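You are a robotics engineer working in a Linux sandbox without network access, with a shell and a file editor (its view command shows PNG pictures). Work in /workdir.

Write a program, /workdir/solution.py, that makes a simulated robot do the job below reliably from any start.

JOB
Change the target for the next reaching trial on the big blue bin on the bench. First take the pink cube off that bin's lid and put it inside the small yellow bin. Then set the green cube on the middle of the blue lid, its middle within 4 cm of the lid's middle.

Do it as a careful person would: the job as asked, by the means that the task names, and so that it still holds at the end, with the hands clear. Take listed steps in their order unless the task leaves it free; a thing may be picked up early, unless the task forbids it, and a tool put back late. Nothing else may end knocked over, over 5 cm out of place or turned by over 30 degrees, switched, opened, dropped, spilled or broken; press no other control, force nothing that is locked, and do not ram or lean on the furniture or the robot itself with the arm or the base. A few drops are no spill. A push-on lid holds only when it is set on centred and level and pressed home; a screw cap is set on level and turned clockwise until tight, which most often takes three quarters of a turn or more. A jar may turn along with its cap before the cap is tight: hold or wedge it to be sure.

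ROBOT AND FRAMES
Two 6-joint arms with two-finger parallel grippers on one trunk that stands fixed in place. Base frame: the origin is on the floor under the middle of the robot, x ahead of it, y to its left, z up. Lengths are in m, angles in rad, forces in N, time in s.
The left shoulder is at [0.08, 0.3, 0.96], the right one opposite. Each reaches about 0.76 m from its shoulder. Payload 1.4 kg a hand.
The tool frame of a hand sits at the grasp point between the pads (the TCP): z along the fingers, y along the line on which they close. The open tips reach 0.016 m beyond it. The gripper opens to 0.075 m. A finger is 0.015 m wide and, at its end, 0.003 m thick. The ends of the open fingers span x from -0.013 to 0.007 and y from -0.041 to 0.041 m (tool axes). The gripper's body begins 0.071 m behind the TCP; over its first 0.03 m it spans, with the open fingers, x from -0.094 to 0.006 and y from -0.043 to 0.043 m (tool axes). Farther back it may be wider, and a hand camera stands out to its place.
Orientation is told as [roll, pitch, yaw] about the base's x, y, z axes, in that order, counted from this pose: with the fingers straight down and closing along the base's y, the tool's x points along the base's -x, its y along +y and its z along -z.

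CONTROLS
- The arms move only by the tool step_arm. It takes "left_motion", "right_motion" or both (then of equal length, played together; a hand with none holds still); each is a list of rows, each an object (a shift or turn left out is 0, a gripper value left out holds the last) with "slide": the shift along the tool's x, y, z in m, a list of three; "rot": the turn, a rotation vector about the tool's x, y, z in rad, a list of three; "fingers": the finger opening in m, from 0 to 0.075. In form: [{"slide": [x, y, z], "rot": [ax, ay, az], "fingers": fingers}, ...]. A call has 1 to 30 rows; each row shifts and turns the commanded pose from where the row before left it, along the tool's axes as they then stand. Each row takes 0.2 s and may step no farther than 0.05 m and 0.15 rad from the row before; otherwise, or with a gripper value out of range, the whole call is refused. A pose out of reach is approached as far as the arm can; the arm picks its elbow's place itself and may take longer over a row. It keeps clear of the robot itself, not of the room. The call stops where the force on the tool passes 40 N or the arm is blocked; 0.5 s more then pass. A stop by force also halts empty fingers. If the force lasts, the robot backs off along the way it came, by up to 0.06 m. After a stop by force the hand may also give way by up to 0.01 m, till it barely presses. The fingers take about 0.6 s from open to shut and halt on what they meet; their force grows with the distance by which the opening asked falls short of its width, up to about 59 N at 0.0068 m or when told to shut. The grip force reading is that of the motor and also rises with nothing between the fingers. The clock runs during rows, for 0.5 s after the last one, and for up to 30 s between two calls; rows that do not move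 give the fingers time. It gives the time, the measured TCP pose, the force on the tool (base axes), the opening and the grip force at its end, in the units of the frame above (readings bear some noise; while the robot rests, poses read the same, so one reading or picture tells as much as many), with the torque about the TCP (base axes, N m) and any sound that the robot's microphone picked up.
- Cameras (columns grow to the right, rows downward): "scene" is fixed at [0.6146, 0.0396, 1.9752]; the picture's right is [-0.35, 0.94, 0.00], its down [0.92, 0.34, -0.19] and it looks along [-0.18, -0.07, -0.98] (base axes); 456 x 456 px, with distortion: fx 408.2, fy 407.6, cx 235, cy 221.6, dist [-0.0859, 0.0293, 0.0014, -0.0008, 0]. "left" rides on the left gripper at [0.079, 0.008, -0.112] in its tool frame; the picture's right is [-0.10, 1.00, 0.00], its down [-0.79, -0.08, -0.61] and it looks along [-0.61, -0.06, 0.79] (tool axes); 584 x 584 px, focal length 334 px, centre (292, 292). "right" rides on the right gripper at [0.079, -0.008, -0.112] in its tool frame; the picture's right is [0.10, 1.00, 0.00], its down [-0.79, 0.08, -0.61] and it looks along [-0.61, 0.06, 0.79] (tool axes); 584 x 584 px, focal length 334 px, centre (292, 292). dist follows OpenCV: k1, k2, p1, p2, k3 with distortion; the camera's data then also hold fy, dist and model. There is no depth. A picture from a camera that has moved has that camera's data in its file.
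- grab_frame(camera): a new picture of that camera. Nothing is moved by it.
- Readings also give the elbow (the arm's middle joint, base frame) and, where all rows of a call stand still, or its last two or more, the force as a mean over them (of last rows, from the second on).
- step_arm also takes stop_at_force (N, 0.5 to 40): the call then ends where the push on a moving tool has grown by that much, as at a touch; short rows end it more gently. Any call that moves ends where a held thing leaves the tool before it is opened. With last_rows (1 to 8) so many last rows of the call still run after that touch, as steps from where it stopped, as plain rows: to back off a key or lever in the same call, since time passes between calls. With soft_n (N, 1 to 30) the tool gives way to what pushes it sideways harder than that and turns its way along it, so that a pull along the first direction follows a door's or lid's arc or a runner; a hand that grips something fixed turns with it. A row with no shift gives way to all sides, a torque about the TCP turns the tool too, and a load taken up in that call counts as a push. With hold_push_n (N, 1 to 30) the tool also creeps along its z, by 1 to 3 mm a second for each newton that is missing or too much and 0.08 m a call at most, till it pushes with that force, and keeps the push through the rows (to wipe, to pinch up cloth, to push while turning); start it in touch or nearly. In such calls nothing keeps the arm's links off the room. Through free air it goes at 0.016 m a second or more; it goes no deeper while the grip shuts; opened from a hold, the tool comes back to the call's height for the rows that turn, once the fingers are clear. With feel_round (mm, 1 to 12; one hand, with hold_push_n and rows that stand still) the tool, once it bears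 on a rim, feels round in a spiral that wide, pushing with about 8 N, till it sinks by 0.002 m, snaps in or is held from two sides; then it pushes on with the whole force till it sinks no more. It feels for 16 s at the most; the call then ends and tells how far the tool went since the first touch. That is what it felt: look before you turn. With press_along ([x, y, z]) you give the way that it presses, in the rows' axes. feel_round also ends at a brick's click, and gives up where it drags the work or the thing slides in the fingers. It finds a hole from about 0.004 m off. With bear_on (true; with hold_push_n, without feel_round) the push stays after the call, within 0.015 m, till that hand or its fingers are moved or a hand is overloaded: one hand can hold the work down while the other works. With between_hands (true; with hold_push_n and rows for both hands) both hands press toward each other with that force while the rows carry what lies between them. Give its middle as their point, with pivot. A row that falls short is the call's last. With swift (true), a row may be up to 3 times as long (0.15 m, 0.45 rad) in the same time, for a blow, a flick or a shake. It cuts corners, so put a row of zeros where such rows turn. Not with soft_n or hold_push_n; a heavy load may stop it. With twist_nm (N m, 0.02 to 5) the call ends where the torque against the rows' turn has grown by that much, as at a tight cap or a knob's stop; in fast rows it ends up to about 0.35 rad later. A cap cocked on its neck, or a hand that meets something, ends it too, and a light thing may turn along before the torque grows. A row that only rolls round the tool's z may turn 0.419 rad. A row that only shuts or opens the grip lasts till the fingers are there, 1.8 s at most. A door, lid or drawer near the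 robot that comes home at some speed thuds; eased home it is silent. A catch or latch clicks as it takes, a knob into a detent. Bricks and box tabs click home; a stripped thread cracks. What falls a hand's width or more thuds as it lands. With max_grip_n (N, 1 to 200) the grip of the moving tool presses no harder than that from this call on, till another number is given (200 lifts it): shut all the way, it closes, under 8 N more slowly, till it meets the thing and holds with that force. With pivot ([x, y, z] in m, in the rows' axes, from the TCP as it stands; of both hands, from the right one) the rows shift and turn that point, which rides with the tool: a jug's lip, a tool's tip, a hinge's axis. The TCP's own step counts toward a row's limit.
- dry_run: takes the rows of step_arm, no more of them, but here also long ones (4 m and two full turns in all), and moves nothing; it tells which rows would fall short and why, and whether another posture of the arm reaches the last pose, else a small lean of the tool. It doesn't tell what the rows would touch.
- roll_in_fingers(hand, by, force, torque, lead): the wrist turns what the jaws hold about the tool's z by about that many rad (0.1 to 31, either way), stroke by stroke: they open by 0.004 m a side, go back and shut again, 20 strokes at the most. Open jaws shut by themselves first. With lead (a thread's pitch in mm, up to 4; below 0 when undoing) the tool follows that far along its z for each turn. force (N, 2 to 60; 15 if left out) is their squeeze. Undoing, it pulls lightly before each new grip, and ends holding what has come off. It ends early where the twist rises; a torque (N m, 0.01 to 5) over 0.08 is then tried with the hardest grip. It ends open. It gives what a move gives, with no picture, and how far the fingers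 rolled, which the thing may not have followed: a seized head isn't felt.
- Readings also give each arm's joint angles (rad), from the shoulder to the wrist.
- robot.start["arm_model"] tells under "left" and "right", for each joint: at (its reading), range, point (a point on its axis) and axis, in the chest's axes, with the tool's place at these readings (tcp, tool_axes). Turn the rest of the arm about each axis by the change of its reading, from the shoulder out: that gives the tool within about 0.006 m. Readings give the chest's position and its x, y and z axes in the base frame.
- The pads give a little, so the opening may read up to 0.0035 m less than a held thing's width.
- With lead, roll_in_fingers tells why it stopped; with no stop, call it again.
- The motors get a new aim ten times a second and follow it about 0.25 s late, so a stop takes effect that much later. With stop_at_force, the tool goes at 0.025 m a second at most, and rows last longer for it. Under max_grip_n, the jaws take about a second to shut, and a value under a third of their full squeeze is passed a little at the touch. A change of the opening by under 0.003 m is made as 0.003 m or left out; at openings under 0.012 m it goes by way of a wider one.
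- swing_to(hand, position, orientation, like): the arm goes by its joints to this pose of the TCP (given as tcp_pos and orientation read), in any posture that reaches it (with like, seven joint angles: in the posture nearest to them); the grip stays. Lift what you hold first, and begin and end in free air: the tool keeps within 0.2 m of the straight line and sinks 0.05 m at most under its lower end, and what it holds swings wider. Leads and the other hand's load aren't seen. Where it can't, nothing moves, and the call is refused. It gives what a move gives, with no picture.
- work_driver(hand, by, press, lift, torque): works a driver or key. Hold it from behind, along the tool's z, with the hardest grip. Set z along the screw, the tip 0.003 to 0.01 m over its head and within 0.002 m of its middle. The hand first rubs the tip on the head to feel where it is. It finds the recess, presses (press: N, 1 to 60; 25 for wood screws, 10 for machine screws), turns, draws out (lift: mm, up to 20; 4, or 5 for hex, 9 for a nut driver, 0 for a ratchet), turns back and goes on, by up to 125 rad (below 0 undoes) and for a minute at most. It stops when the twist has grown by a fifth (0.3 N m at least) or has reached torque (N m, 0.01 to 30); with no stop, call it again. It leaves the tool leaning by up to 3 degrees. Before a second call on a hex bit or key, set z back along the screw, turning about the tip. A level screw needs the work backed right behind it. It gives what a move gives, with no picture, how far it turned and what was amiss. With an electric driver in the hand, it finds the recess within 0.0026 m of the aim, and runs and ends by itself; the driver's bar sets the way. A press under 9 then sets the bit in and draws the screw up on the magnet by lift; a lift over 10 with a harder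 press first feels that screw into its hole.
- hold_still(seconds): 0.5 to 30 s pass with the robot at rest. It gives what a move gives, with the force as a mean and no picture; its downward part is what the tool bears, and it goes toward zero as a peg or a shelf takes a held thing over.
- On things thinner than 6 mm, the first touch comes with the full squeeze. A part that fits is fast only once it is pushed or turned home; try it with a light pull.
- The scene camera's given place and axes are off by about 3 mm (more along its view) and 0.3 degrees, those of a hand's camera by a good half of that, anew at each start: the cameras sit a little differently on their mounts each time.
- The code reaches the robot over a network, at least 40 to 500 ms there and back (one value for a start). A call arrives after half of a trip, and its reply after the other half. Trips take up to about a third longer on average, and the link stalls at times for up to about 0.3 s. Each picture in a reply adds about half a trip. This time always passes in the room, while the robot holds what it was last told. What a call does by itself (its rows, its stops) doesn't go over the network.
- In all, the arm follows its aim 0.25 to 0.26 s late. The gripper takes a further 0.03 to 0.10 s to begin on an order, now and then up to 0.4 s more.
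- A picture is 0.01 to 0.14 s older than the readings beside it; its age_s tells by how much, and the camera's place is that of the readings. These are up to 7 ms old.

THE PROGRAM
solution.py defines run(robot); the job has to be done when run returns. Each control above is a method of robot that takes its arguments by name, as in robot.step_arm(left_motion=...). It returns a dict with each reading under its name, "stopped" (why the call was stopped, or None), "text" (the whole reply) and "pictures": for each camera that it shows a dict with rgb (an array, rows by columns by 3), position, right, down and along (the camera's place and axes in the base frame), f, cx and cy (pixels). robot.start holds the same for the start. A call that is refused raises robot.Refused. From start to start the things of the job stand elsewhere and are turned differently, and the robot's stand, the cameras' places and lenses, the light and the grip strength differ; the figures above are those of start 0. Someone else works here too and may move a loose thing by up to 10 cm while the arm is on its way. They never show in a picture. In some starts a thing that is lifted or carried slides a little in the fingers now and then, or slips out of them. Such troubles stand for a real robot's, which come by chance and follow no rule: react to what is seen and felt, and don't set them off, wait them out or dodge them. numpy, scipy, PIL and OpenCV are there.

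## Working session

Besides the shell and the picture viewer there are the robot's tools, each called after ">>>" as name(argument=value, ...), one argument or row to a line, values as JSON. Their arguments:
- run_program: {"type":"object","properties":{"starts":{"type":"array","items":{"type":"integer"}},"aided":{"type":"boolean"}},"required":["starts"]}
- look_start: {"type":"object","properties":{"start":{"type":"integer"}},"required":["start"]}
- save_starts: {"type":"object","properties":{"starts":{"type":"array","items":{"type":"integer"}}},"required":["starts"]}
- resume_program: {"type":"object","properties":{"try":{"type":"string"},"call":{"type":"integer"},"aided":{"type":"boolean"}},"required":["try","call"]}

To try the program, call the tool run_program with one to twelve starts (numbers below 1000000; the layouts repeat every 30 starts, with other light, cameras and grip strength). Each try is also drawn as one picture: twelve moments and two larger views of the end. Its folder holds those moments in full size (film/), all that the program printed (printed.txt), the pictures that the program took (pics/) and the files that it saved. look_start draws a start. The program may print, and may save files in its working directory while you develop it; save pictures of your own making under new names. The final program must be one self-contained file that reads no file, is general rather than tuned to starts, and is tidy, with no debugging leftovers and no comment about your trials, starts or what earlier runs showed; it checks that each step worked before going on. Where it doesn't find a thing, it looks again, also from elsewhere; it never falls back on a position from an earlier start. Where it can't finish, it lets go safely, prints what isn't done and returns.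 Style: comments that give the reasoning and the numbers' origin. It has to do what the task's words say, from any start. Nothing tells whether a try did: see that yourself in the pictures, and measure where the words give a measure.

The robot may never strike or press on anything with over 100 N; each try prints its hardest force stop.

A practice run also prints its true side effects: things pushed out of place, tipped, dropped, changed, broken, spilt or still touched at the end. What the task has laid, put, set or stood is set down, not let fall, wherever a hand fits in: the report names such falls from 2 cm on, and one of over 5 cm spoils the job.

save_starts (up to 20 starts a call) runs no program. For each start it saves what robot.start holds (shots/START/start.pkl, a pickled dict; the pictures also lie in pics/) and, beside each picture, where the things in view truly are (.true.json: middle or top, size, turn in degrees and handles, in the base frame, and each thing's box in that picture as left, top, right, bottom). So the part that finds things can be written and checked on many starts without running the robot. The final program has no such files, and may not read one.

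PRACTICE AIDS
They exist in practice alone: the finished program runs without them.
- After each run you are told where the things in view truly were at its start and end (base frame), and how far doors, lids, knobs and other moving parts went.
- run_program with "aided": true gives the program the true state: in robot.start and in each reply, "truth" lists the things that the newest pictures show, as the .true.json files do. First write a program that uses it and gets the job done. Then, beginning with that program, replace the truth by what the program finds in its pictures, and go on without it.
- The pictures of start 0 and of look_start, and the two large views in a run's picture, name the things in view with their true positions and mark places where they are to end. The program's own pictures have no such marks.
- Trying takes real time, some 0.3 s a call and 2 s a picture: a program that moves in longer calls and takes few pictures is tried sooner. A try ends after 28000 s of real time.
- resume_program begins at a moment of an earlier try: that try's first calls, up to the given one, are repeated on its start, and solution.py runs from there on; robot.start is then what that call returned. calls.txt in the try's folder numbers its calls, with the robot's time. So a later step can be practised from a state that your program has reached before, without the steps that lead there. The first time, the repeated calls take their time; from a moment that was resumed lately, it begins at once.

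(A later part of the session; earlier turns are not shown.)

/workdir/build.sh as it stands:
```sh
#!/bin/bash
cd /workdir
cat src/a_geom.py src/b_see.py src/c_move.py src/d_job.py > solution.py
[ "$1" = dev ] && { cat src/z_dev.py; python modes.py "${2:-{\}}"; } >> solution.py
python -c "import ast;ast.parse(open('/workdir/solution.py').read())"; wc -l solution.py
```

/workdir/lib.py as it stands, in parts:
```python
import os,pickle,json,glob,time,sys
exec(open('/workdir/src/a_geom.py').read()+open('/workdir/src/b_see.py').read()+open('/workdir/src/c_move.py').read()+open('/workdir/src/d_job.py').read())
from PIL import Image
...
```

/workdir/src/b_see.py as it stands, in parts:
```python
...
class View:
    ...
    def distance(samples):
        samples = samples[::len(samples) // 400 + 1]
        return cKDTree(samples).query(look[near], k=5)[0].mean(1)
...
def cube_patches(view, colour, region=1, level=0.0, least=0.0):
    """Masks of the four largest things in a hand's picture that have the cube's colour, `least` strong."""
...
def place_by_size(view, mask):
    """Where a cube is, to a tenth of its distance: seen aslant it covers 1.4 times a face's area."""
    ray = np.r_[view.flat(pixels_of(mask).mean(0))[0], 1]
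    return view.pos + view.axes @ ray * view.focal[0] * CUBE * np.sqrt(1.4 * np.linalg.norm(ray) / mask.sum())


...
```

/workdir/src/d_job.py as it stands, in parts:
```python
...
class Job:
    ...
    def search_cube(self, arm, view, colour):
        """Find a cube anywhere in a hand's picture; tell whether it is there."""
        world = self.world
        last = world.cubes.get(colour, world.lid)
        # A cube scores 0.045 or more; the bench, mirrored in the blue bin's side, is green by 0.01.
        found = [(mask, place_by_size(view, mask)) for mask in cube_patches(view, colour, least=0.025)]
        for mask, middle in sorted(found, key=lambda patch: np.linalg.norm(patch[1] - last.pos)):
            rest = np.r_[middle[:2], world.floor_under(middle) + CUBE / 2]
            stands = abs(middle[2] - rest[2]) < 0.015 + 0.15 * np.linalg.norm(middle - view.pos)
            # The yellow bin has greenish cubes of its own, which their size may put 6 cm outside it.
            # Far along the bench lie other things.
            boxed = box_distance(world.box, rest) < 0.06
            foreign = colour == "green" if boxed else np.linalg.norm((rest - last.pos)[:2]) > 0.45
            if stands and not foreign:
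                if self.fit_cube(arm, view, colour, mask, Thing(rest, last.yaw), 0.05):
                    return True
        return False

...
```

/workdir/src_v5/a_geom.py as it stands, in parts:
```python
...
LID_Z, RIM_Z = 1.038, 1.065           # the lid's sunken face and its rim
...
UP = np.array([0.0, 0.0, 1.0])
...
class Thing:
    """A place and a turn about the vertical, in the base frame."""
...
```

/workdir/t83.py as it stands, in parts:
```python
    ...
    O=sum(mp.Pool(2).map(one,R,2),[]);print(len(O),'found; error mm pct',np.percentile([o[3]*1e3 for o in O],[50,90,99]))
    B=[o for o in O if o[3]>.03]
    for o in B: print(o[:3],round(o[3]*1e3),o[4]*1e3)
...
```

View /tmp/a.png

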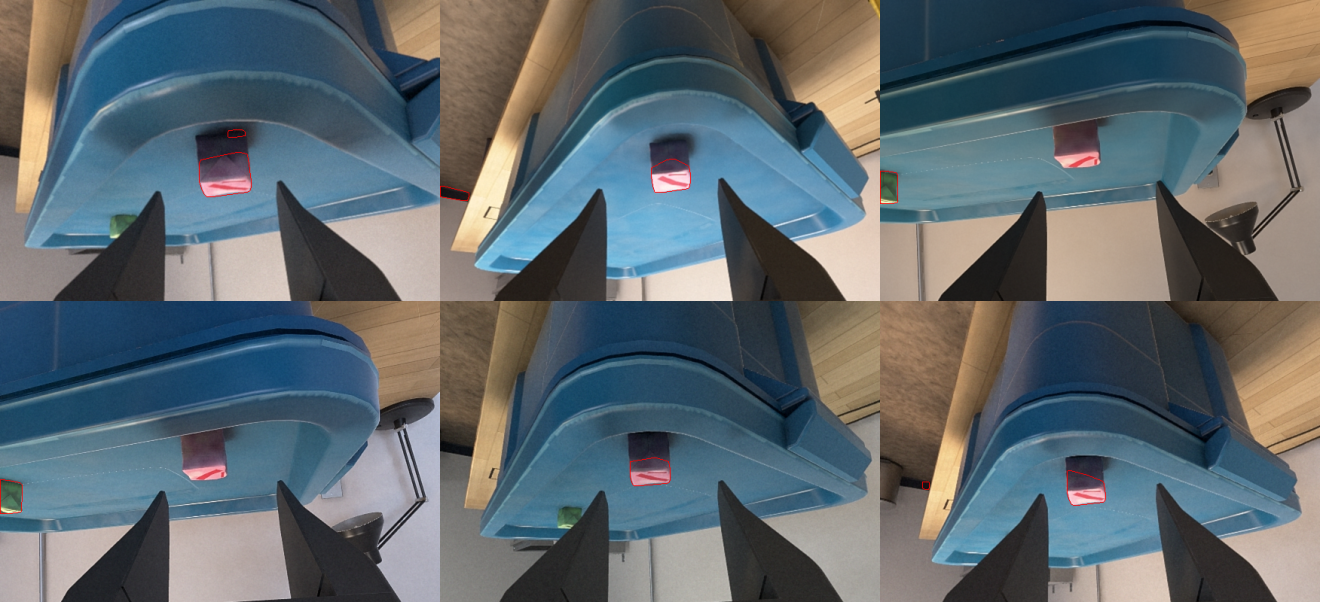

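```bash
cd /workdir && python - <<'EOF'
def sub(p,old,new):
    p='/workdir/src/'+p;s=open(p).read();assert s.count(old)==1,old;open(p,'w').write(s.replace(old,new))
sub('d_job.py','''        last = world.cubes.get(colour, world.lid)
        # A cube scores 0.045 or more; the bench, mirrored in the blue bin's side, is green by 0.01.
        found = [(mask, place_by_size(view, mask)) for mask in cube_patches(view, colour, least=0.025)]
''','''        last = world.cubes.get(colour, Thing(world.lid.pos + LID_Z * UP, world.lid.yaw))
        # A cube scores 0.045 or more; the bench, mirrored in the blue bin's side, is green by 0.01.
        # The size of a patch that is cut off by the picture's edge doesn't tell its distance.
        found = [(mask, place_by_size(view, mask)) for mask in cube_patches(view, colour, least=0.025)
                 if mask[2:-2, 2:-2].sum() == mask.sum()]
''')
EOF
sed -i 's/o\[3\]>.03\]/o[3]>.05]/' t83.py; export OMP_NUM_THREADS=1 OPENBLAS_NUM_THREADS=1; python t83.py; cat modes.py; sed -n 1,200p src/z_dev.py | grep -n -E "mode" | cut -c1-200; grep -h -m1 " mode " runs/02[0-9]_*/trace.txt | cut -c1-220 | sort | uniq -c | sort -rn | head -20
```

```text
744 found; error mm pct [ 6.7 28.1 43.8]
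('016_start63', 13, 'pink') 332 [445.2 175.8 775.5]
('016_start81', 12, 'green') 53 [ 523.6 -252.5 1053.8]
('037_start617292', 21, 'pink') 467 [622.5 387.6 775.5]
('037_start617292', 32, 'pink') 466 [620.8 386.4 775.5]
('037_start617292', 45, 'pink') 460 [632.6 379.8 779.5]
import pickle,sys
M=eval(sys.argv[1]) if len(sys.argv)>1 else {}
out={'%.4f'%pickle.load(open(f'/workdir/shots/{s}/start.pkl','rb'))['pictures']['scene']['position'][0]:m for s,m in M.items()}
print('\nMODES =',repr(out))
11:    mode = MODES.get('%.4f' % robot.start['pictures']['scene']['position'][0], {}); say('mode', mode)
13:        if mode.get('blind') and 'scene' in pics: pics['scene'] = dict(pics['scene'], rgb=np.full_like(pics['scene']['rgb'], 128))
73:        d = mode.get('drop')
79:                    say('FORCED DROP at', p * 1e3); mode.pop('drop')
87:        d = mode.get('stale')
88:        if d and d[0] == c: j.world.cubes[c].pos += d[1]; j.world.cubes[c].yaw += d[2]; mode.pop('stale')
93:        d = mode.pop('box', None)
101:    if mode.get('tour'):
     22    0.0 #0 mode {}
      2    0.0 #0 mode {'blind': 1}
```

```bash
cd /workdir && sed -n 70,84p src/z_dev.py; grep -h -m1 " mode " runs/01[0-9]_*/trace.txt | grep -v "{}" | cut -c1-200; grep -l -E "mode \{'" runs/01[0-9]_*/trace.txt | tr '\n' ' '
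```

```text
    hook(Job, 'place', lambda j, r, *a: say('PLACED'))
    _send = Arm.send
    def send(a, rows, **o):
        d = mode.get('drop')
        if d and a.load and a.load.colour == d[0] and len(rows) > 6:
            p, R = a.tcp.copy(), a.axes.copy()
            for i, row in enumerate(rows):
                p = p + R @ row.get('slide', [0, 0, 0]); R = R @ turn(row.get('rot', [0, 0, 0]))
                if eval(d[1], dict(globals(), p=p, w=a.world)):
                    say('FORCED DROP at', p * 1e3); mode.pop('drop')
                    rows = rows[:i + 1] + [{'fingers': 0.05}, {}, {'fingers': 0.0}, {}, {}]
                    l, a.load = a.load, None; _send(a, rows); a.load = l; a.aim = a.tcp, a.axes
                    return _send(a, [{}])
        return _send(a, rows, **o)
    Arm.send = send
   0.0 #0 mode {'blind': 1}
   0.0 #0 mode {'drop': ('pink', 'beyond_lid_edge(w.lid.to_local(p))>0.04')}
   0.0 #0 mode {'drop': ('pink', 'w.floor_under(p)==BOX_FLOOR_Z and p[2]<1.05')}
   0.0 #0 mode {'drop': ('green', 'p[2]>1.1')}
   0.0 #0 mode {'stale': ('pink', [-0.03, -0.07, 0], 0.6)}
   0.0 #0 mode {'box': ([-0.05, 0.08, 0], 0.3)}
   0.0 #0 mode {'stale': ('green', [-0.02, 0.0, 0], 0.78)}
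   0.0 #0 mode {'drop': ('pink', 'beyond_lid_edge(w.lid.to_local(p))>-0.03')}
   0.0 #0 mode {'tour': 1}
   0.0 #0 mode {'tour': 1}
   0.0 #0 mode {'tour': 1}
   0.0 #0 mode {'tour': 1}
   0.0 #0 mode {'tour': 1}
   0.0 #0 mode {'tour': 1}
   0.0 #0 mode {'tour': 1}
   0.0 #0 mode {'tour': 1}
   0.0 #0 mode {'tour': 1}
   0.0 #0 mode {'tour': 1}
   0.0 #0 mode {'tour': 1}
   0.0 #0 mode {'tour': 1}
   0.0 #0 mode {'blind': 1}
   0.0 #0 mode {'blind': 1}
   0.0 #0 mode {'drop': ('pink', 'p[1]>0.15')}
   0.0 #0 mode {'blind': 1}
   0.0 #0 mode {'drop': ('pink', 'p[1]>0.15')}
   0.0 #0 mode {'drop': ('pink', 'p[1]>0.19')}
   0.0 #0 mode {'blind': 1}
runs/012_start21/trace.txt runs/012_start22/trace.txt runs/012_start23/trace.txt runs/012_start24/trace.txt runs/012_start26/trace.txt runs/012_start27/trace.txt runs/012_start28/trace.txt runs/012_start29/trace.txt runs/014_start50/trace.txt runs/014_start51/trace.txt runs/014_start52/trace.txt runs/014_start53/trace.txt runs/014_start54/trace.txt runs/014_start55/trace.txt runs/015_start51/trace.txt runs/015_start53/trace.txt runs/015_start55/trace.txt runs/015_start57/trace.txt runs/015_start58/trace.txt runs/015_start59/trace.txt runs/016_start60/trace.txt runs/016_start61/trace.txt runs/016_start63/trace.txt runs/016_start64/trace.txt runs/016_start67/trace.txt runs/016_start70/trace.txt runs/016_start81/trace.txt 
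```

```bash
cd /workdir && ./build.sh dev "{1021:dict(blind=1),1036:dict(blind=1),1045:dict(blind=1),1044:dict(drop=('green','p[2]>1.1')),1046:dict(drop=('pink','w.floor_under(p)==BOX_FLOOR_Z and p[2]<1.05')),1048:dict(stale=('pink',[-0.03,-0.07,0],0.6))}" && tail -1 solution.py | cut -c1-400
```

```text
1511 solution.py
MODES = {'0.3768': {'blind': 1}, '0.1662': {'blind': 1}, '0.2927': {'blind': 1}, '0.3172': {'drop': ('green', 'p[2]>1.1')}, '0.5074': {'drop': ('pink', 'w.floor_under(p)==BOX_FLOOR_Z and p[2]<1.05')}, '0.2406': {'stale': ('pink', [-0.03, -0.07, 0], 0.6)}}
```

>>> run_program(
  starts=[617292,604975,678906,1008,1132],
)

```text
start 617292: the program ran to its end; ended at 115 s after 44 calls; force stops 0; side effects: none; picture: runs/038_start617292/film.png
truly, at the start (base frame, m): cube middle [0.55, 0.02, 1.054], turned 0.0 degrees; cube bin middle [0.533, 0.367, 0.822], turned 95.0 degrees; cube middle [0.52, -0.2, 1.054], turned 0.0 degrees; rover bin lid panel top [0.61, -0.142, 1.035], turned 0.0 degrees; cube middle [0.476, 0.331, 0.779], turned -165.0 degrees; cube middle [0.47, 0.391, 0.779], turned -154.0 degrees; cube middle [0.536, 0.337, 0.779], turned 173.0 degrees
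truly, at the end (base frame, m): cube middle [0.602, 0.376, 0.779], turned -7.0 degrees; cube bin middle [0.533, 0.367, 0.822], turned 95.0 degrees; cube middle [0.604, -0.157, 1.05], turned 20.0 degrees; rover bin lid panel top [0.61, -0.142, 1.035], turned 0.0 degrees; cube middle [0.47, 0.391, 0.779], turned -154.0 degrees; cube middle [0.476, 0.331, 0.779], turned -165.0 degrees; cube middle [0.536, 0.337, 0.779], turned 173.0 degrees
Done: the pink cube is in the yellow bin and the green one on the middle of the lid.

start 604975: the program ran to its end; ended at 167 s after 60 calls; force stops 0; side effects: none; picture: runs/038_start604975/film.png
truly, at the start (base frame, m): cube middle [0.6, -0.08, 1.054], turned 0.0 degrees; cube bin middle [0.592, 0.262, 0.822], turned 104.0 degrees; cube middle [0.57, -0.3, 1.054], turned 0.0 degrees; rover bin lid panel top [0.66, -0.242, 1.035], turned 0.0 degrees; cube middle [0.527, 0.277, 0.779], turned -145.0 degrees; cube middle [0.541, 0.218, 0.779], turned -156.0 degrees; cube middle [0.599, 0.233, 0.779], turned -178.0 degrees; rover bin middle [0.66, -0.25, 0.91], turned 0.0 degrees; rover bin lid middle [0.66, -0.25, 1.049], turned 0.0 degrees
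truly, at the end (base frame, m): cube middle [0.644, 0.278, 0.779], turned 2.0 degrees; cube bin middle [0.592, 0.262, 0.822], turned 104.0 degrees; cube middle [0.657, -0.257, 1.05], turned 19.0 degrees; rover bin lid panel top [0.66, -0.242, 1.035], turned 0.0 degrees; rover bin lid middle [0.66, -0.25, 1.049], turned 0.0 degrees
Done: the pink cube is in the yellow bin and the green one on the middle of the lid.

start 678906: the program ran to its end; ended at 204 s after 76 calls; force stops 0; side effects: none; picture: runs/038_start678906/film.png
truly, at the start (base frame, m): cube middle [0.6, -0.03, 1.054], turned 0.0 degrees; cube bin middle [0.602, 0.239, 0.822], turned 87.0 degrees; cube middle [0.57, -0.25, 1.054], turned 0.0 degrees; rover bin lid panel top [0.66, -0.192, 1.035], turned 0.0 degrees; cube middle [0.544, 0.272, 0.779], turned -162.0 degrees; cube middle [0.54, 0.212, 0.779], turned -173.0 degrees; cube middle [0.6, 0.209, 0.779], turned 165.0 degrees; rover bin middle [0.66, -0.2, 0.91], turned 0.0 degrees; rover bin lid middle [0.66, -0.2, 1.049], turned 0.0 degrees
truly, at the end (base frame, m): cube middle [0.659, 0.238, 0.779], turned -15.0 degrees; cube bin middle [0.602, 0.239, 0.822], turned 87.0 degrees; cube middle [0.658, -0.196, 1.05], turned 20.0 degrees; rover bin lid panel top [0.66, -0.192, 1.035], turned 0.0 degrees
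Done: the pink cube is in the yellow bin and the green one on the middle of the lid.

start 1008: the program ran to its end; ended at 181 s after 76 calls; force stops 0; side effects: none; picture: runs/038_start1008/film.png
truly, at the start (base frame, m): cube middle [0.55, -0.08, 1.054], turned 0.0 degrees; cube bin middle [0.537, 0.251, 0.822], turned 102.0 degrees; cube middle [0.52, -0.3, 1.054], turned 0.0 degrees; rover bin lid panel top [0.61, -0.242, 1.035], turned 0.0 degrees; cube middle [0.472, 0.268, 0.779], turned -147.0 degrees; cube middle [0.484, 0.209, 0.779], turned -158.0 degrees; cube middle [0.543, 0.222, 0.779], turned 180.0 degrees; rover bin lid middle [0.61, -0.25, 1.049], turned 0.0 degrees; rover bin middle [0.61, -0.25, 0.91], turned 0.0 degrees
truly, at the end (base frame, m): cube middle [0.6, 0.265, 0.779], turned 99.0 degrees; cube bin middle [0.537, 0.251, 0.822], turned 102.0 degrees; cube middle [0.606, -0.251, 1.05], turned 20.0 degrees; rover bin lid panel top [0.61, -0.242, 1.035], turned 0.0 degrees; rover bin lid middle [0.61, -0.25, 1.049], turned 0.0 degrees; cube middle [0.472, 0.268, 0.779], turned -147.0 degrees; rover bin middle [0.61, -0.25, 0.91], turned 0.0 degrees
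Done: the pink cube is in the yellow bin and the green one on the middle of the lid.

start 1132: the program ran to its end; ended at 189 s after 82 calls; force stops 0; side effects: none; picture: runs/038_start1132/film.png
truly, at the start (base frame, m): cube middle [0.5, -0.03, 1.054], turned 0.0 degrees; cube bin middle [0.512, 0.243, 0.822], turned 95.0 degrees; cube middle [0.47, -0.25, 1.054], turned 0.0 degrees; rover bin lid panel top [0.56, -0.192, 1.035], turned 0.0 degrees; cube middle [0.449, 0.267, 0.779], turned -154.0 degrees; cube middle [0.455, 0.207, 0.779], turned -165.0 degrees; cube middle [0.515, 0.213, 0.779], turned 173.0 degrees; rover bin lid middle [0.56, -0.2, 1.049], turned 0.0 degrees; rover bin middle [0.56, -0.2, 0.91], turned 0.0 degrees
truly, at the end (base frame, m): cube middle [0.574, 0.249, 0.779], turned 96.0 degrees; cube bin middle [0.512, 0.243, 0.822], turned 95.0 degrees; cube middle [0.554, -0.207, 1.05], turned 19.0 degrees; rover bin lid panel top [0.56, -0.192, 1.035], turned 0.0 degrees; rover bin lid middle [0.56, -0.2, 1.049], turned 0.0 degrees; cube middle [0.45, 0.267, 0.779], turned -154.0 degrees; rover bin middle [0.56, -0.2, 0.91], turned 0.0 degrees
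Done: the pink cube is in the yellow bin and the green one on the middle of the lid.
```

>>> run_program(
  starts=[1021,1036,1045,1044,1046,1048],
  aided=true,
)

```text
start 1021: the program ran to its end; ended at 253 s after 103 calls; force stops 0; side effects: none; picture: runs/039_start1021/film.png
truly, at the start (base frame, m): cube middle [0.6, -0.03, 1.054], turned 0.0 degrees; cube bin middle [0.597, 0.317, 0.822], turned 113.0 degrees; cube middle [0.57, -0.25, 1.054], turned 0.0 degrees; rover bin lid panel top [0.66, -0.192, 1.035], turned 0.0 degrees; cube middle [0.53, 0.321, 0.779], turned -136.0 degrees; cube middle [0.609, 0.289, 0.779], turned -169.0 degrees; rover bin middle [0.66, -0.2, 0.91], turned 0.0 degrees; rover bin lid middle [0.66, -0.2, 1.049], turned 0.0 degrees
truly, at the end (base frame, m): cube middle [0.654, 0.341, 0.779], turned 11.0 degrees; cube bin middle [0.597, 0.317, 0.822], turned 113.0 degrees; cube middle [0.651, -0.209, 1.05], turned 25.0 degrees; rover bin lid panel top [0.66, -0.192, 1.035], turned 0.0 degrees; cube middle [0.53, 0.321, 0.779], turned -136.0 degrees
Done: the pink cube is in the yellow bin and the green one on the middle of the lid.

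start 1036: the program ran to its end; ended at 255 s after 114 calls; force stops 0; side effects: none; picture: runs/039_start1036/film.png
truly, at the start (base frame, m): cube middle [0.6, -0.03, 1.054], turned 0.0 degrees; cube bin middle [0.604, 0.243, 0.822], turned 84.0 degrees; cube middle [0.57, -0.25, 1.054], turned 0.0 degrees; rover bin lid panel top [0.66, -0.192, 1.035], turned 0.0 degrees; cube middle [0.548, 0.279, 0.779], turned -165.0 degrees; cube middle [0.541, 0.22, 0.779], turned -176.0 degrees; cube middle [0.601, 0.213, 0.779], turned 162.0 degrees; rover bin middle [0.66, -0.2, 0.91], turned 0.0 degrees; rover bin lid middle [0.66, -0.2, 1.049], turned 0.0 degrees
truly, at the end (base frame, m): cube middle [0.662, 0.229, 0.779], turned -25.0 degrees; cube bin middle [0.604, 0.243, 0.822], turned 84.0 degrees; cube middle [0.646, -0.208, 1.05], turned 10.0 degrees; rover bin lid panel top [0.66, -0.192, 1.035], turned 0.0 degrees
No arm reaches the pink cube.
Done: the pink cube is in the yellow bin and the green one on the middle of the lid.

start 1045: the program ran to its end; ended at 246 s after 106 calls; force stops 0; side effects: none; picture: runs/039_start1045/film.png
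truly, at the start (base frame, m): cube middle [0.6, -0.08, 1.054], turned 0.0 degrees; cube bin middle [0.592, 0.262, 0.822], turned 104.0 degrees; cube middle [0.57, -0.3, 1.054], turned 0.0 degrees; rover bin lid panel top [0.66, -0.242, 1.035], turned 0.0 degrees; cube middle [0.527, 0.277, 0.779], turned -145.0 degrees; cube middle [0.541, 0.218, 0.779], turned -156.0 degrees; cube middle [0.599, 0.233, 0.779], turned -178.0 degrees; rover bin middle [0.66, -0.25, 0.91], turned 0.0 degrees; rover bin lid middle [0.66, -0.25, 1.049], turned 0.0 degrees
truly, at the end (base frame, m): cube middle [0.65, 0.264, 0.779], turned -4.0 degrees; cube bin middle [0.592, 0.262, 0.822], turned 104.0 degrees; cube middle [0.655, -0.238, 1.05], turned 13.0 degrees; rover bin lid panel top [0.66, -0.242, 1.035], turned 0.0 degrees; rover bin lid middle [0.66, -0.25, 1.049], turned 0.0 degrees
Done: the pink cube is in the yellow bin and the green one on the middle of the lid.

start 1044: the program ran to its end; ended at 188 s after 73 calls; force stops 0; side effects: none; picture: runs/039_start1044/film.png
truly, at the start (base frame, m): cube middle [0.55, -0.03, 1.054], turned 0.0 degrees; cube bin middle [0.525, 0.341, 0.822], turned 125.0 degrees; cube middle [0.52, -0.25, 1.054], turned 0.0 degrees; rover bin lid panel top [0.61, -0.192, 1.035], turned 0.0 degrees; cube middle [0.459, 0.332, 0.779], turned -124.0 degrees; cube middle [0.493, 0.282, 0.779], turned -135.0 degrees; cube middle [0.542, 0.316, 0.779], turned -157.0 degrees
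truly, at the end (base frame, m): cube middle [0.579, 0.377, 0.779], turned 114.0 degrees; cube bin middle [0.525, 0.341, 0.822], turned 125.0 degrees; cube middle [0.616, -0.201, 1.05], turned 18.0 degrees; rover bin lid panel top [0.61, -0.192, 1.035], turned 0.0 degrees; cube middle [0.459, 0.332, 0.779], turned -124.0 degrees; rover bin lid middle [0.61, -0.2, 1.049], turned 0.0 degrees; cube middle [0.493, 0.282, 0.779], turned -135.0 degrees
The green cube slipped out of the fingers.
Done: the pink cube is in the yellow bin and the green one on the middle of the lid.

start 1046: the program ran to its end; ended at 139 s after 53 calls; force stops 0; side effects: pink cube was dropped, not set down; cube was let fall 25 cm into its place; picture: runs/039_start1046/film.png
truly, at the start (base frame, m): cube middle [0.55, -0.03, 1.054], turned 0.0 degrees; cube bin middle [0.538, 0.355, 0.822], turned 87.0 degrees; cube middle [0.52, -0.25, 1.054], turned 0.0 degrees; rover bin lid panel top [0.61, -0.192, 1.035], turned 0.0 degrees; cube middle [0.477, 0.328, 0.779], turned -173.0 degrees; cube middle [0.479, 0.388, 0.779], turned -162.0 degrees; cube middle [0.537, 0.325, 0.779], turned 165.0 degrees
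truly, at the end (base frame, m): cube middle [0.483, 0.363, 0.803], turned 11.0 degrees; cube bin middle [0.538, 0.355, 0.822], turned 87.0 degrees; cube middle [0.609, -0.203, 1.05], turned 19.0 degrees; rover bin lid panel top [0.61, -0.192, 1.035], turned 0.0 degrees; cube middle [0.478, 0.392, 0.779], turned -165.0 degrees; cube middle [0.475, 0.332, 0.779], turned -171.0 degrees; rover bin lid middle [0.61, -0.2, 1.049], turned 0.0 degrees
The pink cube slipped out of the fingers.
Done: the pink cube is in the yellow bin and the green one on the middle of the lid.

start 1048: the program ran to its end; ended at 168 s after 70 calls; force stops 0; side effects: none; picture: runs/039_start1048/film.png
truly, at the start (base frame, m): cube middle [0.55, -0.03, 1.054], turned 0.0 degrees; cube bin middle [0.528, 0.276, 0.822], turned 117.0 degrees; cube middle [0.52, -0.25, 1.054], turned 0.0 degrees; rover bin lid panel top [0.61, -0.192, 1.035], turned 0.0 degrees; cube middle [0.461, 0.275, 0.779], turned -132.0 degrees; cube middle [0.488, 0.222, 0.779], turned -143.0 degrees; cube middle [0.542, 0.249, 0.779], turned -165.0 degrees
truly, at the end (base frame, m): cube middle [0.586, 0.305, 0.779], turned 109.0 degrees; cube bin middle [0.528, 0.276, 0.822], turned 117.0 degrees; cube middle [0.607, -0.202, 1.05], turned 9.0 degrees; rover bin lid panel top [0.61, -0.192, 1.035], turned 0.0 degrees; cube middle [0.461, 0.275, 0.779], turned -132.0 degrees; rover bin lid middle [0.61, -0.2, 1.049], turned 0.0 degrees
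The pink cube is not where it was seen.
Done: the pink cube is in the yellow bin and the green one on the middle of the lid.
```

```bash
cd /workdir && ./build.sh && awk 'length>120' solution.py | wc -l && cp solution.py solution_clean_v6.py && grep -c -i -E "truth|MODES|pickle" solution.py; sed -n '/^def spot_cube/,/^def cube_mask/p;/    def search(self/,/    def locate/p;/    def search_cube/,/    def sight_box/p' solution.py; python - <<'EOF'
import random,glob,os
used={int(r.split('start')[1]) for r in glob.glob('/workdir/runs/*_start*')}|{int(s) for s in os.listdir('/workdir/shots') if s.isdigit()}
random.seed(77)
L=[random.randrange(100,33000)*30+k for _ in range(2) for k in random.sample(range(30),30)]
assert not used&set(L) and len(set(L))==60
for i in range(0,60,12): print(L[i:i+12])
EOF
```

```text
1399 solution.py
0
0
def spot_cube(view, colour, region, z):
    """Middle of the best cube-sized patch of this colour in the region, at height z, or None."""
    score = cube_score(view, colour)
    size = CUBE * view.focal[0] / (view.pos[2] - z)
    if z > LID_Z:
        # In the lid's glare a cube is nearly white, so it is compared with its surroundings. Glare turns
        # the lid redder, and 0.3 to 0.5 times as much yellower. Pink is less yellow than that, green more.
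        around = cv2.medianBlur(view.rgb.astype(np.uint8), 2 * int(1.6 * size) + 1) + 12.0
        r, g, b = np.moveaxis(np.log((view.rgb + 12) / around), -1, 0) / 2
        redder, yellower = r - g, g - b
        if colour == "pink":
            score = np.minimum.reduce([redder, 1.5 * (0.5 * redder - yellower), view.contrast("r", "g") + 0.01])
        else:
            score = yellower - 0.3 * np.maximum(redder, 0)
    disc = cv2.getStructuringElement(cv2.MORPH_ELLIPSE, (2 * round(0.6 * size) + 1,) * 2)
    score = cv2.filter2D(np.clip(score, -0.03, 0.12).astype(np.float32), -1, disc / disc.sum()) * region
    # The lid's mottled glare and the other cube score up to 0.022, the right cube mostly 0.05 to 0.12.
    if score.max() < (0.03 if z > LID_Z else 0.02):
        return None
    patch = max(blobs(score > 0.6 * score.max(), 1), key=lambda mask: (score * mask).max())
    if patch.sum() > 3 * size**2:
        return None
    return view.on_level(pixels_of(patch).mean(0), z)[0]


def cube_mask(view, seed):
    def search(self, colour):
        """Look for a cube with the hands' cameras: all round and in the yellow bin, first where it last was."""
        looks = [self.look_around(), self.look_into_box(self.arms[0])]
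        if colour in self.world.cubes and self.in_box(self.world.cubes[colour].pos):
            looks.reverse()
        return any(self.search_cube(*seen, colour) for seen in itertools.chain(*looks))

    def locate(self, colour):
    def search_cube(self, arm, view, colour):
        """Find a cube anywhere in a hand's picture; tell whether it is there."""
        world = self.world
        last = world.cubes.get(colour, Thing(world.lid.pos + LID_Z * UP, world.lid.yaw))
        # A cube scores 0.045 or more; the bench, mirrored in the blue bin's side, is green by 0.01.
        # The size of a patch that is cut off by the picture's edge doesn't tell its distance.
        found = [(mask, place_by_size(view, mask)) for mask in cube_patches(view, colour, least=0.025)
                 if mask[2:-2, 2:-2].sum() == mask.sum()]
        for mask, middle in sorted(found, key=lambda patch: np.linalg.norm(patch[1] - last.pos)):
            rest = np.r_[middle[:2], world.floor_under(middle) + CUBE / 2]
            stands = abs(middle[2] - rest[2]) < 0.015 + 0.15 * np.linalg.norm(middle - view.pos)
            # The yellow bin has greenish cubes of its own, which their size may put 6 cm outside it.
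            # Far along the bench lie other things.
            boxed = box_distance(world.box, rest) < 0.06
            foreign = colour == "green" if boxed else np.linalg.norm((rest - last.pos)[:2]) > 0.45
            if stands and not foreign:
                if self.fit_cube(arm, view, colour, mask, Thing(rest, last.yaw), 0.05):
                    return True
        return False

    def sight_box(self, arm, view, search=True):
[406015, 446528, 379870, 144306, 162157, 396476, 863433, 153009, 199305, 419897, 649609, 175559]
[189604, 909826, 158970, 212353, 537620, 877431, 241848, 693902, 113873, 797458, 490224, 433861]
[931557, 794615, 274992, 758632, 28151, 72014, 474661, 176355, 919730, 226079, 770273, 938651]
[205723, 269643, 473618, 517186, 415758, 172018, 320576, 325939, 296272, 52322, 102304, 461781]
[989027, 748440, 823477, 965435, 529506, 205615, 929920, 818952, 583077, 546129, 568514, 895104]
```

```bash
cd /workdir && cmp solution.py solution_clean_v6.py && echo same && wc -l solution.py && ls
```

```text
same
1399 solution.py
base.py
build.sh
ed.py
kin.py
lib.py
lids.pkl
modes.py
mont.py
pics
runs
scenes.pkl
shots
show.py
solution.py
solution_clean_v4.py
solution_clean_v5.py
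solution_clean_v6.py
src
src_v0
src_v1
src_v2
src_v3
src_v4
src_v5
start0
summ.py
t1.py
t10.py
t11.py
t12.py
t13.py
t14.py
t15.py
t16.py
t17.py
t18.py
t19.py
t2.py
t20.py
t21.py
t22.py
t23.py
t24.py
t3.py
t30.py
t31.py
t32.py
t33.py
t34.py
t35.py
t36.py
t37.py
t38.py
t39.py
t4.py
t40.py
t41.py
t42.py
t43.py
t44.py
t45.py
t46.py
t47.py
t48.py
t49.py
t5.py
t50.py
t51.py
t52.py
t53.py
t54.py
t55.py
t56.py
t57.py
t58.py
t59.py
t6.py
t60.py
t61.py
t62.py
t63.py
t64.py
t65.py
t66.py
t67.py
t7.py
t70.py
t71.py
t72.py
t73.py
t74.py
t75.py
t76.py
t77.py
t78.py
t79.py
t8.py
t80.py
t81.py
t82.py
t83.py
t84.py
t9.py
```

>>> run_program(
  starts=[406015,446528,379870,144306,162157,396476,863433,153009,199305,419897,649609,175559],
)

```text
start 406015: the program ran to its end; ended at 152 s after 61 calls; force stops 0; side effects: none; picture: runs/040_start406015/film.png
truly, at the start (base frame, m): cube middle [0.6, -0.08, 1.054], turned 0.0 degrees; cube bin middle [0.592, 0.262, 0.822], turned 104.0 degrees; cube middle [0.57, -0.3, 1.054], turned 0.0 degrees; rover bin lid panel top [0.66, -0.242, 1.035], turned 0.0 degrees; cube middle [0.527, 0.277, 0.779], turned -145.0 degrees; cube middle [0.541, 0.218, 0.779], turned -156.0 degrees; cube middle [0.599, 0.233, 0.779], turned -178.0 degrees; rover bin middle [0.66, -0.25, 0.91], turned 0.0 degrees; rover bin lid middle [0.66, -0.25, 1.049], turned 0.0 degrees
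truly, at the end (base frame, m): cube middle [0.644, 0.275, 0.779], turned 3.0 degrees; cube bin middle [0.592, 0.262, 0.822], turned 104.0 degrees; cube middle [0.657, -0.254, 1.05], turned 14.0 degrees; rover bin lid panel top [0.66, -0.242, 1.035], turned 0.0 degrees; rover bin lid middle [0.66, -0.25, 1.049], turned 0.0 degrees
Done: the pink cube is in the yellow bin and the green one on the middle of the lid.

start 446528: the program ran to its end; ended at 149 s after 60 calls; force stops 0; side effects: none; picture: runs/040_start446528/film.png
truly, at the start (base frame, m): cube middle [0.6, -0.03, 1.054], turned 0.0 degrees; cube bin middle [0.591, 0.293, 0.822], turned 108.0 degrees; cube middle [0.57, -0.25, 1.054], turned 0.0 degrees; rover bin lid panel top [0.66, -0.192, 1.035], turned 0.0 degrees; cube middle [0.525, 0.303, 0.779], turned -141.0 degrees; cube middle [0.543, 0.246, 0.779], turned -152.0 degrees; cube middle [0.6, 0.264, 0.779], turned -174.0 degrees; rover bin middle [0.66, -0.2, 0.91], turned 0.0 degrees; rover bin lid middle [0.66, -0.2, 1.049], turned 0.0 degrees
truly, at the end (base frame, m): cube middle [0.65, 0.302, 0.779], turned 2.0 degrees; cube bin middle [0.591, 0.293, 0.822], turned 108.0 degrees; cube middle [0.658, -0.208, 1.05], turned 26.0 degrees; rover bin lid panel top [0.66, -0.192, 1.035], turned 0.0 degrees
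Done: the pink cube is in the yellow bin and the green one on the middle of the lid.

start 379870: the program ran to its end; ended at 145 s after 63 calls; force stops 0; side effects: none; picture: runs/040_start379870/film.png
truly, at the start (base frame, m): cube middle [0.55, -0.03, 1.054], turned 0.0 degrees; cube bin middle [0.54, 0.352, 0.822], turned 101.0 degrees; cube middle [0.52, -0.25, 1.054], turned 0.0 degrees; rover bin lid panel top [0.61, -0.192, 1.035], turned 0.0 degrees; cube middle [0.487, 0.311, 0.779], turned -159.0 degrees; cube middle [0.475, 0.369, 0.779], turned -148.0 degrees; cube middle [0.546, 0.323, 0.779], turned 179.0 degrees
truly, at the end (base frame, m): cube middle [0.606, 0.367, 0.779], turned 113.0 degrees; cube bin middle [0.54, 0.352, 0.822], turned 101.0 degrees; cube middle [0.609, -0.204, 1.05], turned 19.0 degrees; rover bin lid panel top [0.61, -0.192, 1.035], turned 0.0 degrees; cube middle [0.475, 0.369, 0.779], turned -148.0 degrees; rover bin lid middle [0.61, -0.2, 1.049], turned 0.0 degrees; cube middle [0.487, 0.311, 0.779], turned -159.0 degrees
Done: the pink cube is in the yellow bin and the green one on the middle of the lid.

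start 144306: the program ran to its end; ended at 149 s after 58 calls; force stops 0; side effects: none; picture: runs/040_start144306/film.png
truly, at the start (base frame, m): cube middle [0.6, -0.03, 1.054], turned 0.0 degrees; cube bin middle [0.602, 0.239, 0.822], turned 87.0 degrees; cube middle [0.57, -0.25, 1.054], turned 0.0 degrees; rover bin lid panel top [0.66, -0.192, 1.035], turned 0.0 degrees; cube middle [0.544, 0.272, 0.779], turned -162.0 degrees; cube middle [0.54, 0.212, 0.779], turned -173.0 degrees; cube middle [0.6, 0.209, 0.779], turned 165.0 degrees; rover bin middle [0.66, -0.2, 0.91], turned 0.0 degrees; rover bin lid middle [0.66, -0.2, 1.049], turned 0.0 degrees
truly, at the end (base frame, m): cube middle [0.663, 0.239, 0.779], turned -15.0 degrees; cube bin middle [0.602, 0.239, 0.822], turned 87.0 degrees; cube middle [0.658, -0.202, 1.05], turned 25.0 degrees; rover bin lid panel top [0.66, -0.192, 1.035], turned 0.0 degrees
Done: the pink cube is in the yellow bin and the green one on the middle of the lid.

start 162157: the program ran to its end; ended at 150 s after 58 calls; force stops 0; side effects: none; picture: runs/040_start162157/film.png
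truly, at the start (base frame, m): cube middle [0.6, -0.03, 1.054], turned 0.0 degrees; cube bin middle [0.588, 0.302, 0.822], turned 107.0 degrees; cube middle [0.57, -0.25, 1.054], turned 0.0 degrees; rover bin lid panel top [0.66, -0.192, 1.035], turned 0.0 degrees; cube middle [0.522, 0.313, 0.779], turned -142.0 degrees; cube middle [0.54, 0.255, 0.779], turned -153.0 degrees; cube middle [0.597, 0.273, 0.779], turned -175.0 degrees; rover bin middle [0.66, -0.2, 0.91], turned 0.0 degrees; rover bin lid middle [0.66, -0.2, 1.049], turned 0.0 degrees
truly, at the end (base frame, m): cube middle [0.645, 0.32, 0.779], turned 5.0 degrees; cube bin middle [0.588, 0.302, 0.822], turned 107.0 degrees; cube middle [0.648, -0.209, 1.05], turned 24.0 degrees; rover bin lid panel top [0.66, -0.192, 1.035], turned 0.0 degrees; cube middle [0.522, 0.313, 0.779], turned -142.0 degrees
Done: the pink cube is in the yellow bin and the green one on the middle of the lid.

start 396476: the program ran to its end; ended at 165 s after 62 calls; force stops 0; side effects: none; picture: runs/040_start396476/film.png
truly, at the start (base frame, m): cube middle [0.55, -0.03, 1.054], turned 0.0 degrees; cube bin middle [0.538, 0.355, 0.822], turned 87.0 degrees; cube middle [0.52, -0.25, 1.054], turned 0.0 degrees; rover bin lid panel top [0.61, -0.192, 1.035], turned 0.0 degrees; cube middle [0.477, 0.328, 0.779], turned -173.0 degrees; cube middle [0.479, 0.388, 0.779], turned -162.0 degrees; cube middle [0.537, 0.325, 0.779], turned 165.0 degrees
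truly, at the end (base frame, m): cube middle [0.601, 0.35, 0.779], turned 83.0 degrees; cube bin middle [0.538, 0.355, 0.822], turned 88.0 degrees; cube middle [0.605, -0.204, 1.05], turned 5.0 degrees; rover bin lid panel top [0.61, -0.192, 1.035], turned 0.0 degrees; cube middle [0.479, 0.388, 0.779], turned -161.0 degrees; cube middle [0.477, 0.328, 0.779], turned -172.0 degrees; rover bin lid middle [0.61, -0.2, 1.049], turned 0.0 degrees
Done: the pink cube is in the yellow bin and the green one on the middle of the lid.

start 863433: the program ran to its end; ended at 147 s after 61 calls; force stops 0; side effects: none; picture: runs/040_start863433/film.png
truly, at the start (base frame, m): cube middle [0.55, -0.03, 1.054], turned 0.0 degrees; cube bin middle [0.548, 0.303, 0.822], turned 112.0 degrees; cube middle [0.52, -0.25, 1.054], turned 0.0 degrees; rover bin lid panel top [0.61, -0.192, 1.035], turned 0.0 degrees; cube middle [0.481, 0.309, 0.779], turned -137.0 degrees; cube middle [0.503, 0.253, 0.779], turned -148.0 degrees; cube middle [0.559, 0.275, 0.779], turned -170.0 degrees
truly, at the end (base frame, m): cube middle [0.606, 0.327, 0.779], turned 104.0 degrees; cube bin middle [0.548, 0.303, 0.822], turned 112.0 degrees; cube middle [0.606, -0.206, 1.05], turned 15.0 degrees; rover bin lid panel top [0.61, -0.192, 1.035], turned 0.0 degrees; cube middle [0.481, 0.309, 0.779], turned -137.0 degrees; rover bin lid middle [0.61, -0.2, 1.049], turned 0.0 degrees
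Done: the pink cube is in the yellow bin and the green one on the middle of the lid.

start 153009: the program ran to its end; ended at 157 s after 63 calls; force stops 0; side effects: none; picture: runs/040_start153009/film.png
truly, at the start (base frame, m): cube middle [0.55, -0.08, 1.054], turned 0.0 degrees; cube bin middle [0.545, 0.331, 0.822], turned 109.0 degrees; cube middle [0.52, -0.3, 1.054], turned 0.0 degrees; rover bin lid panel top [0.61, -0.242, 1.035], turned 0.0 degrees; cube middle [0.478, 0.339, 0.779], turned -140.0 degrees; cube middle [0.498, 0.283, 0.779], turned -151.0 degrees; cube middle [0.555, 0.303, 0.779], turned -173.0 degrees; rover bin lid middle [0.61, -0.25, 1.049], turned 0.0 degrees
truly, at the end (base frame, m): cube middle [0.605, 0.355, 0.779], turned 100.0 degrees; cube bin middle [0.545, 0.331, 0.822], turned 110.0 degrees; cube middle [0.604, -0.254, 1.05], turned 1.0 degrees; rover bin lid panel top [0.61, -0.242, 1.035], turned 0.0 degrees; rover bin lid middle [0.61, -0.25, 1.049], turned 0.0 degrees; cube middle [0.478, 0.339, 0.779], turned -139.0 degrees; cube middle [0.498, 0.283, 0.779], turned -150.0 degrees
Done: the pink cube is in the yellow bin and the green one on the middle of the lid.

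start 199305: the program ran to its end; ended at 158 s after 63 calls; force stops 0; side effects: none; picture: runs/040_start199305/film.png
truly, at the start (base frame, m): cube middle [0.55, -0.03, 1.054], turned 0.0 degrees; cube bin middle [0.564, 0.209, 0.822], turned 92.0 degrees; cube middle [0.52, -0.25, 1.054], turned 0.0 degrees; rover bin lid panel top [0.61, -0.192, 1.035], turned 0.0 degrees; cube middle [0.503, 0.237, 0.779], turned -157.0 degrees; cube middle [0.505, 0.177, 0.779], turned -168.0 degrees; cube middle [0.565, 0.179, 0.779], turned 170.0 degrees
truly, at the end (base frame, m): cube middle [0.626, 0.217, 0.779], turned 80.0 degrees; cube bin middle [0.564, 0.209, 0.822], turned 92.0 degrees; cube middle [0.602, -0.203, 1.05], turned 4.0 degrees; rover bin lid panel top [0.61, -0.192, 1.035], turned 0.0 degrees; rover bin lid middle [0.61, -0.2, 1.049], turned 0.0 degrees
Done: the pink cube is in the yellow bin and the green one on the middle of the lid.

start 419897: the program ran to its end; ended at 148 s after 61 calls; force stops 0; side effects: none; picture: runs/040_start419897/film.png
truly, at the start (base frame, m): cube middle [0.55, -0.08, 1.054], turned 0.0 degrees; cube bin middle [0.543, 0.289, 0.822], turned 80.0 degrees; cube middle [0.52, -0.3, 1.054], turned 0.0 degrees; rover bin lid panel top [0.61, -0.242, 1.035], turned 0.0 degrees; cube middle [0.479, 0.27, 0.779], turned -180.0 degrees; cube middle [0.489, 0.329, 0.779], turned -169.0 degrees; cube middle [0.538, 0.259, 0.779], turned 158.0 degrees; rover bin lid middle [0.61, -0.25, 1.049], turned 0.0 degrees
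truly, at the end (base frame, m): cube middle [0.606, 0.281, 0.779], turned 80.0 degrees; cube bin middle [0.543, 0.289, 0.822], turned 80.0 degrees; cube middle [0.604, -0.257, 1.05], turned 5.0 degrees; rover bin lid panel top [0.61, -0.242, 1.035], turned 0.0 degrees; rover bin lid middle [0.61, -0.25, 1.049], turned 0.0 degrees; cube middle [0.489, 0.329, 0.779], turned -169.0 degrees; cube middle [0.479, 0.27, 0.779], turned -180.0 degrees
Done: the pink cube is in the yellow bin and the green one on the middle of the lid.

start 649609: the program ran to its end; ended at 153 s after 62 calls; force stops 0; side effects: none; picture: runs/040_start649609/film.png
truly, at the start (base frame, m): cube middle [0.55, -0.08, 1.054], turned 0.0 degrees; cube bin middle [0.547, 0.183, 0.822], turned 78.0 degrees; cube middle [0.52, -0.3, 1.054], turned 0.0 degrees; rover bin lid panel top [0.61, -0.242, 1.035], turned 0.0 degrees; cube middle [0.495, 0.225, 0.779], turned -171.0 degrees; cube middle [0.482, 0.166, 0.779], turned 178.0 degrees; cube middle [0.541, 0.154, 0.779], turned 156.0 degrees; rover bin lid middle [0.61, -0.25, 1.049], turned 0.0 degrees
truly, at the end (base frame, m): cube middle [0.609, 0.171, 0.779], turned 72.0 degrees; cube bin middle [0.547, 0.183, 0.822], turned 78.0 degrees; cube middle [0.606, -0.26, 1.05], turned 5.0 degrees; rover bin lid panel top [0.61, -0.242, 1.035], turned 0.0 degrees; rover bin lid middle [0.61, -0.25, 1.049], turned 0.0 degrees
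Done: the pink cube is in the yellow bin and the green one on the middle of the lid.

start 175559: the program ran to its end; ended at 105 s after 42 calls; force stops 0; side effects: none; picture: runs/040_start175559/film.png
truly, at the start (base frame, m): cube middle [0.55, 0.02, 1.054], turned 0.0 degrees; cube bin middle [0.538, 0.342, 0.822], turned 87.0 degrees; cube middle [0.52, -0.2, 1.054], turned 0.0 degrees; rover bin lid panel top [0.61, -0.142, 1.035], turned 0.0 degrees; cube middle [0.477, 0.315, 0.779], turned -173.0 degrees; cube middle [0.479, 0.375, 0.779], turned -162.0 degrees; cube middle [0.537, 0.312, 0.779], turned 165.0 degrees
truly, at the end (base frame, m): cube middle [0.601, 0.343, 0.779], turned -12.0 degrees; cube bin middle [0.538, 0.342, 0.822], turned 87.0 degrees; cube middle [0.606, -0.144, 1.05], turned 13.0 degrees; rover bin lid panel top [0.61, -0.142, 1.035], turned 0.0 degrees; cube middle [0.479, 0.375, 0.779], turned -161.0 degrees; cube middle [0.477, 0.315, 0.779], turned -173.0 degrees; cube middle [0.537, 0.312, 0.779], turned 165.0 degrees
Done: the pink cube is in the yellow bin and the green one on the middle of the lid.
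```

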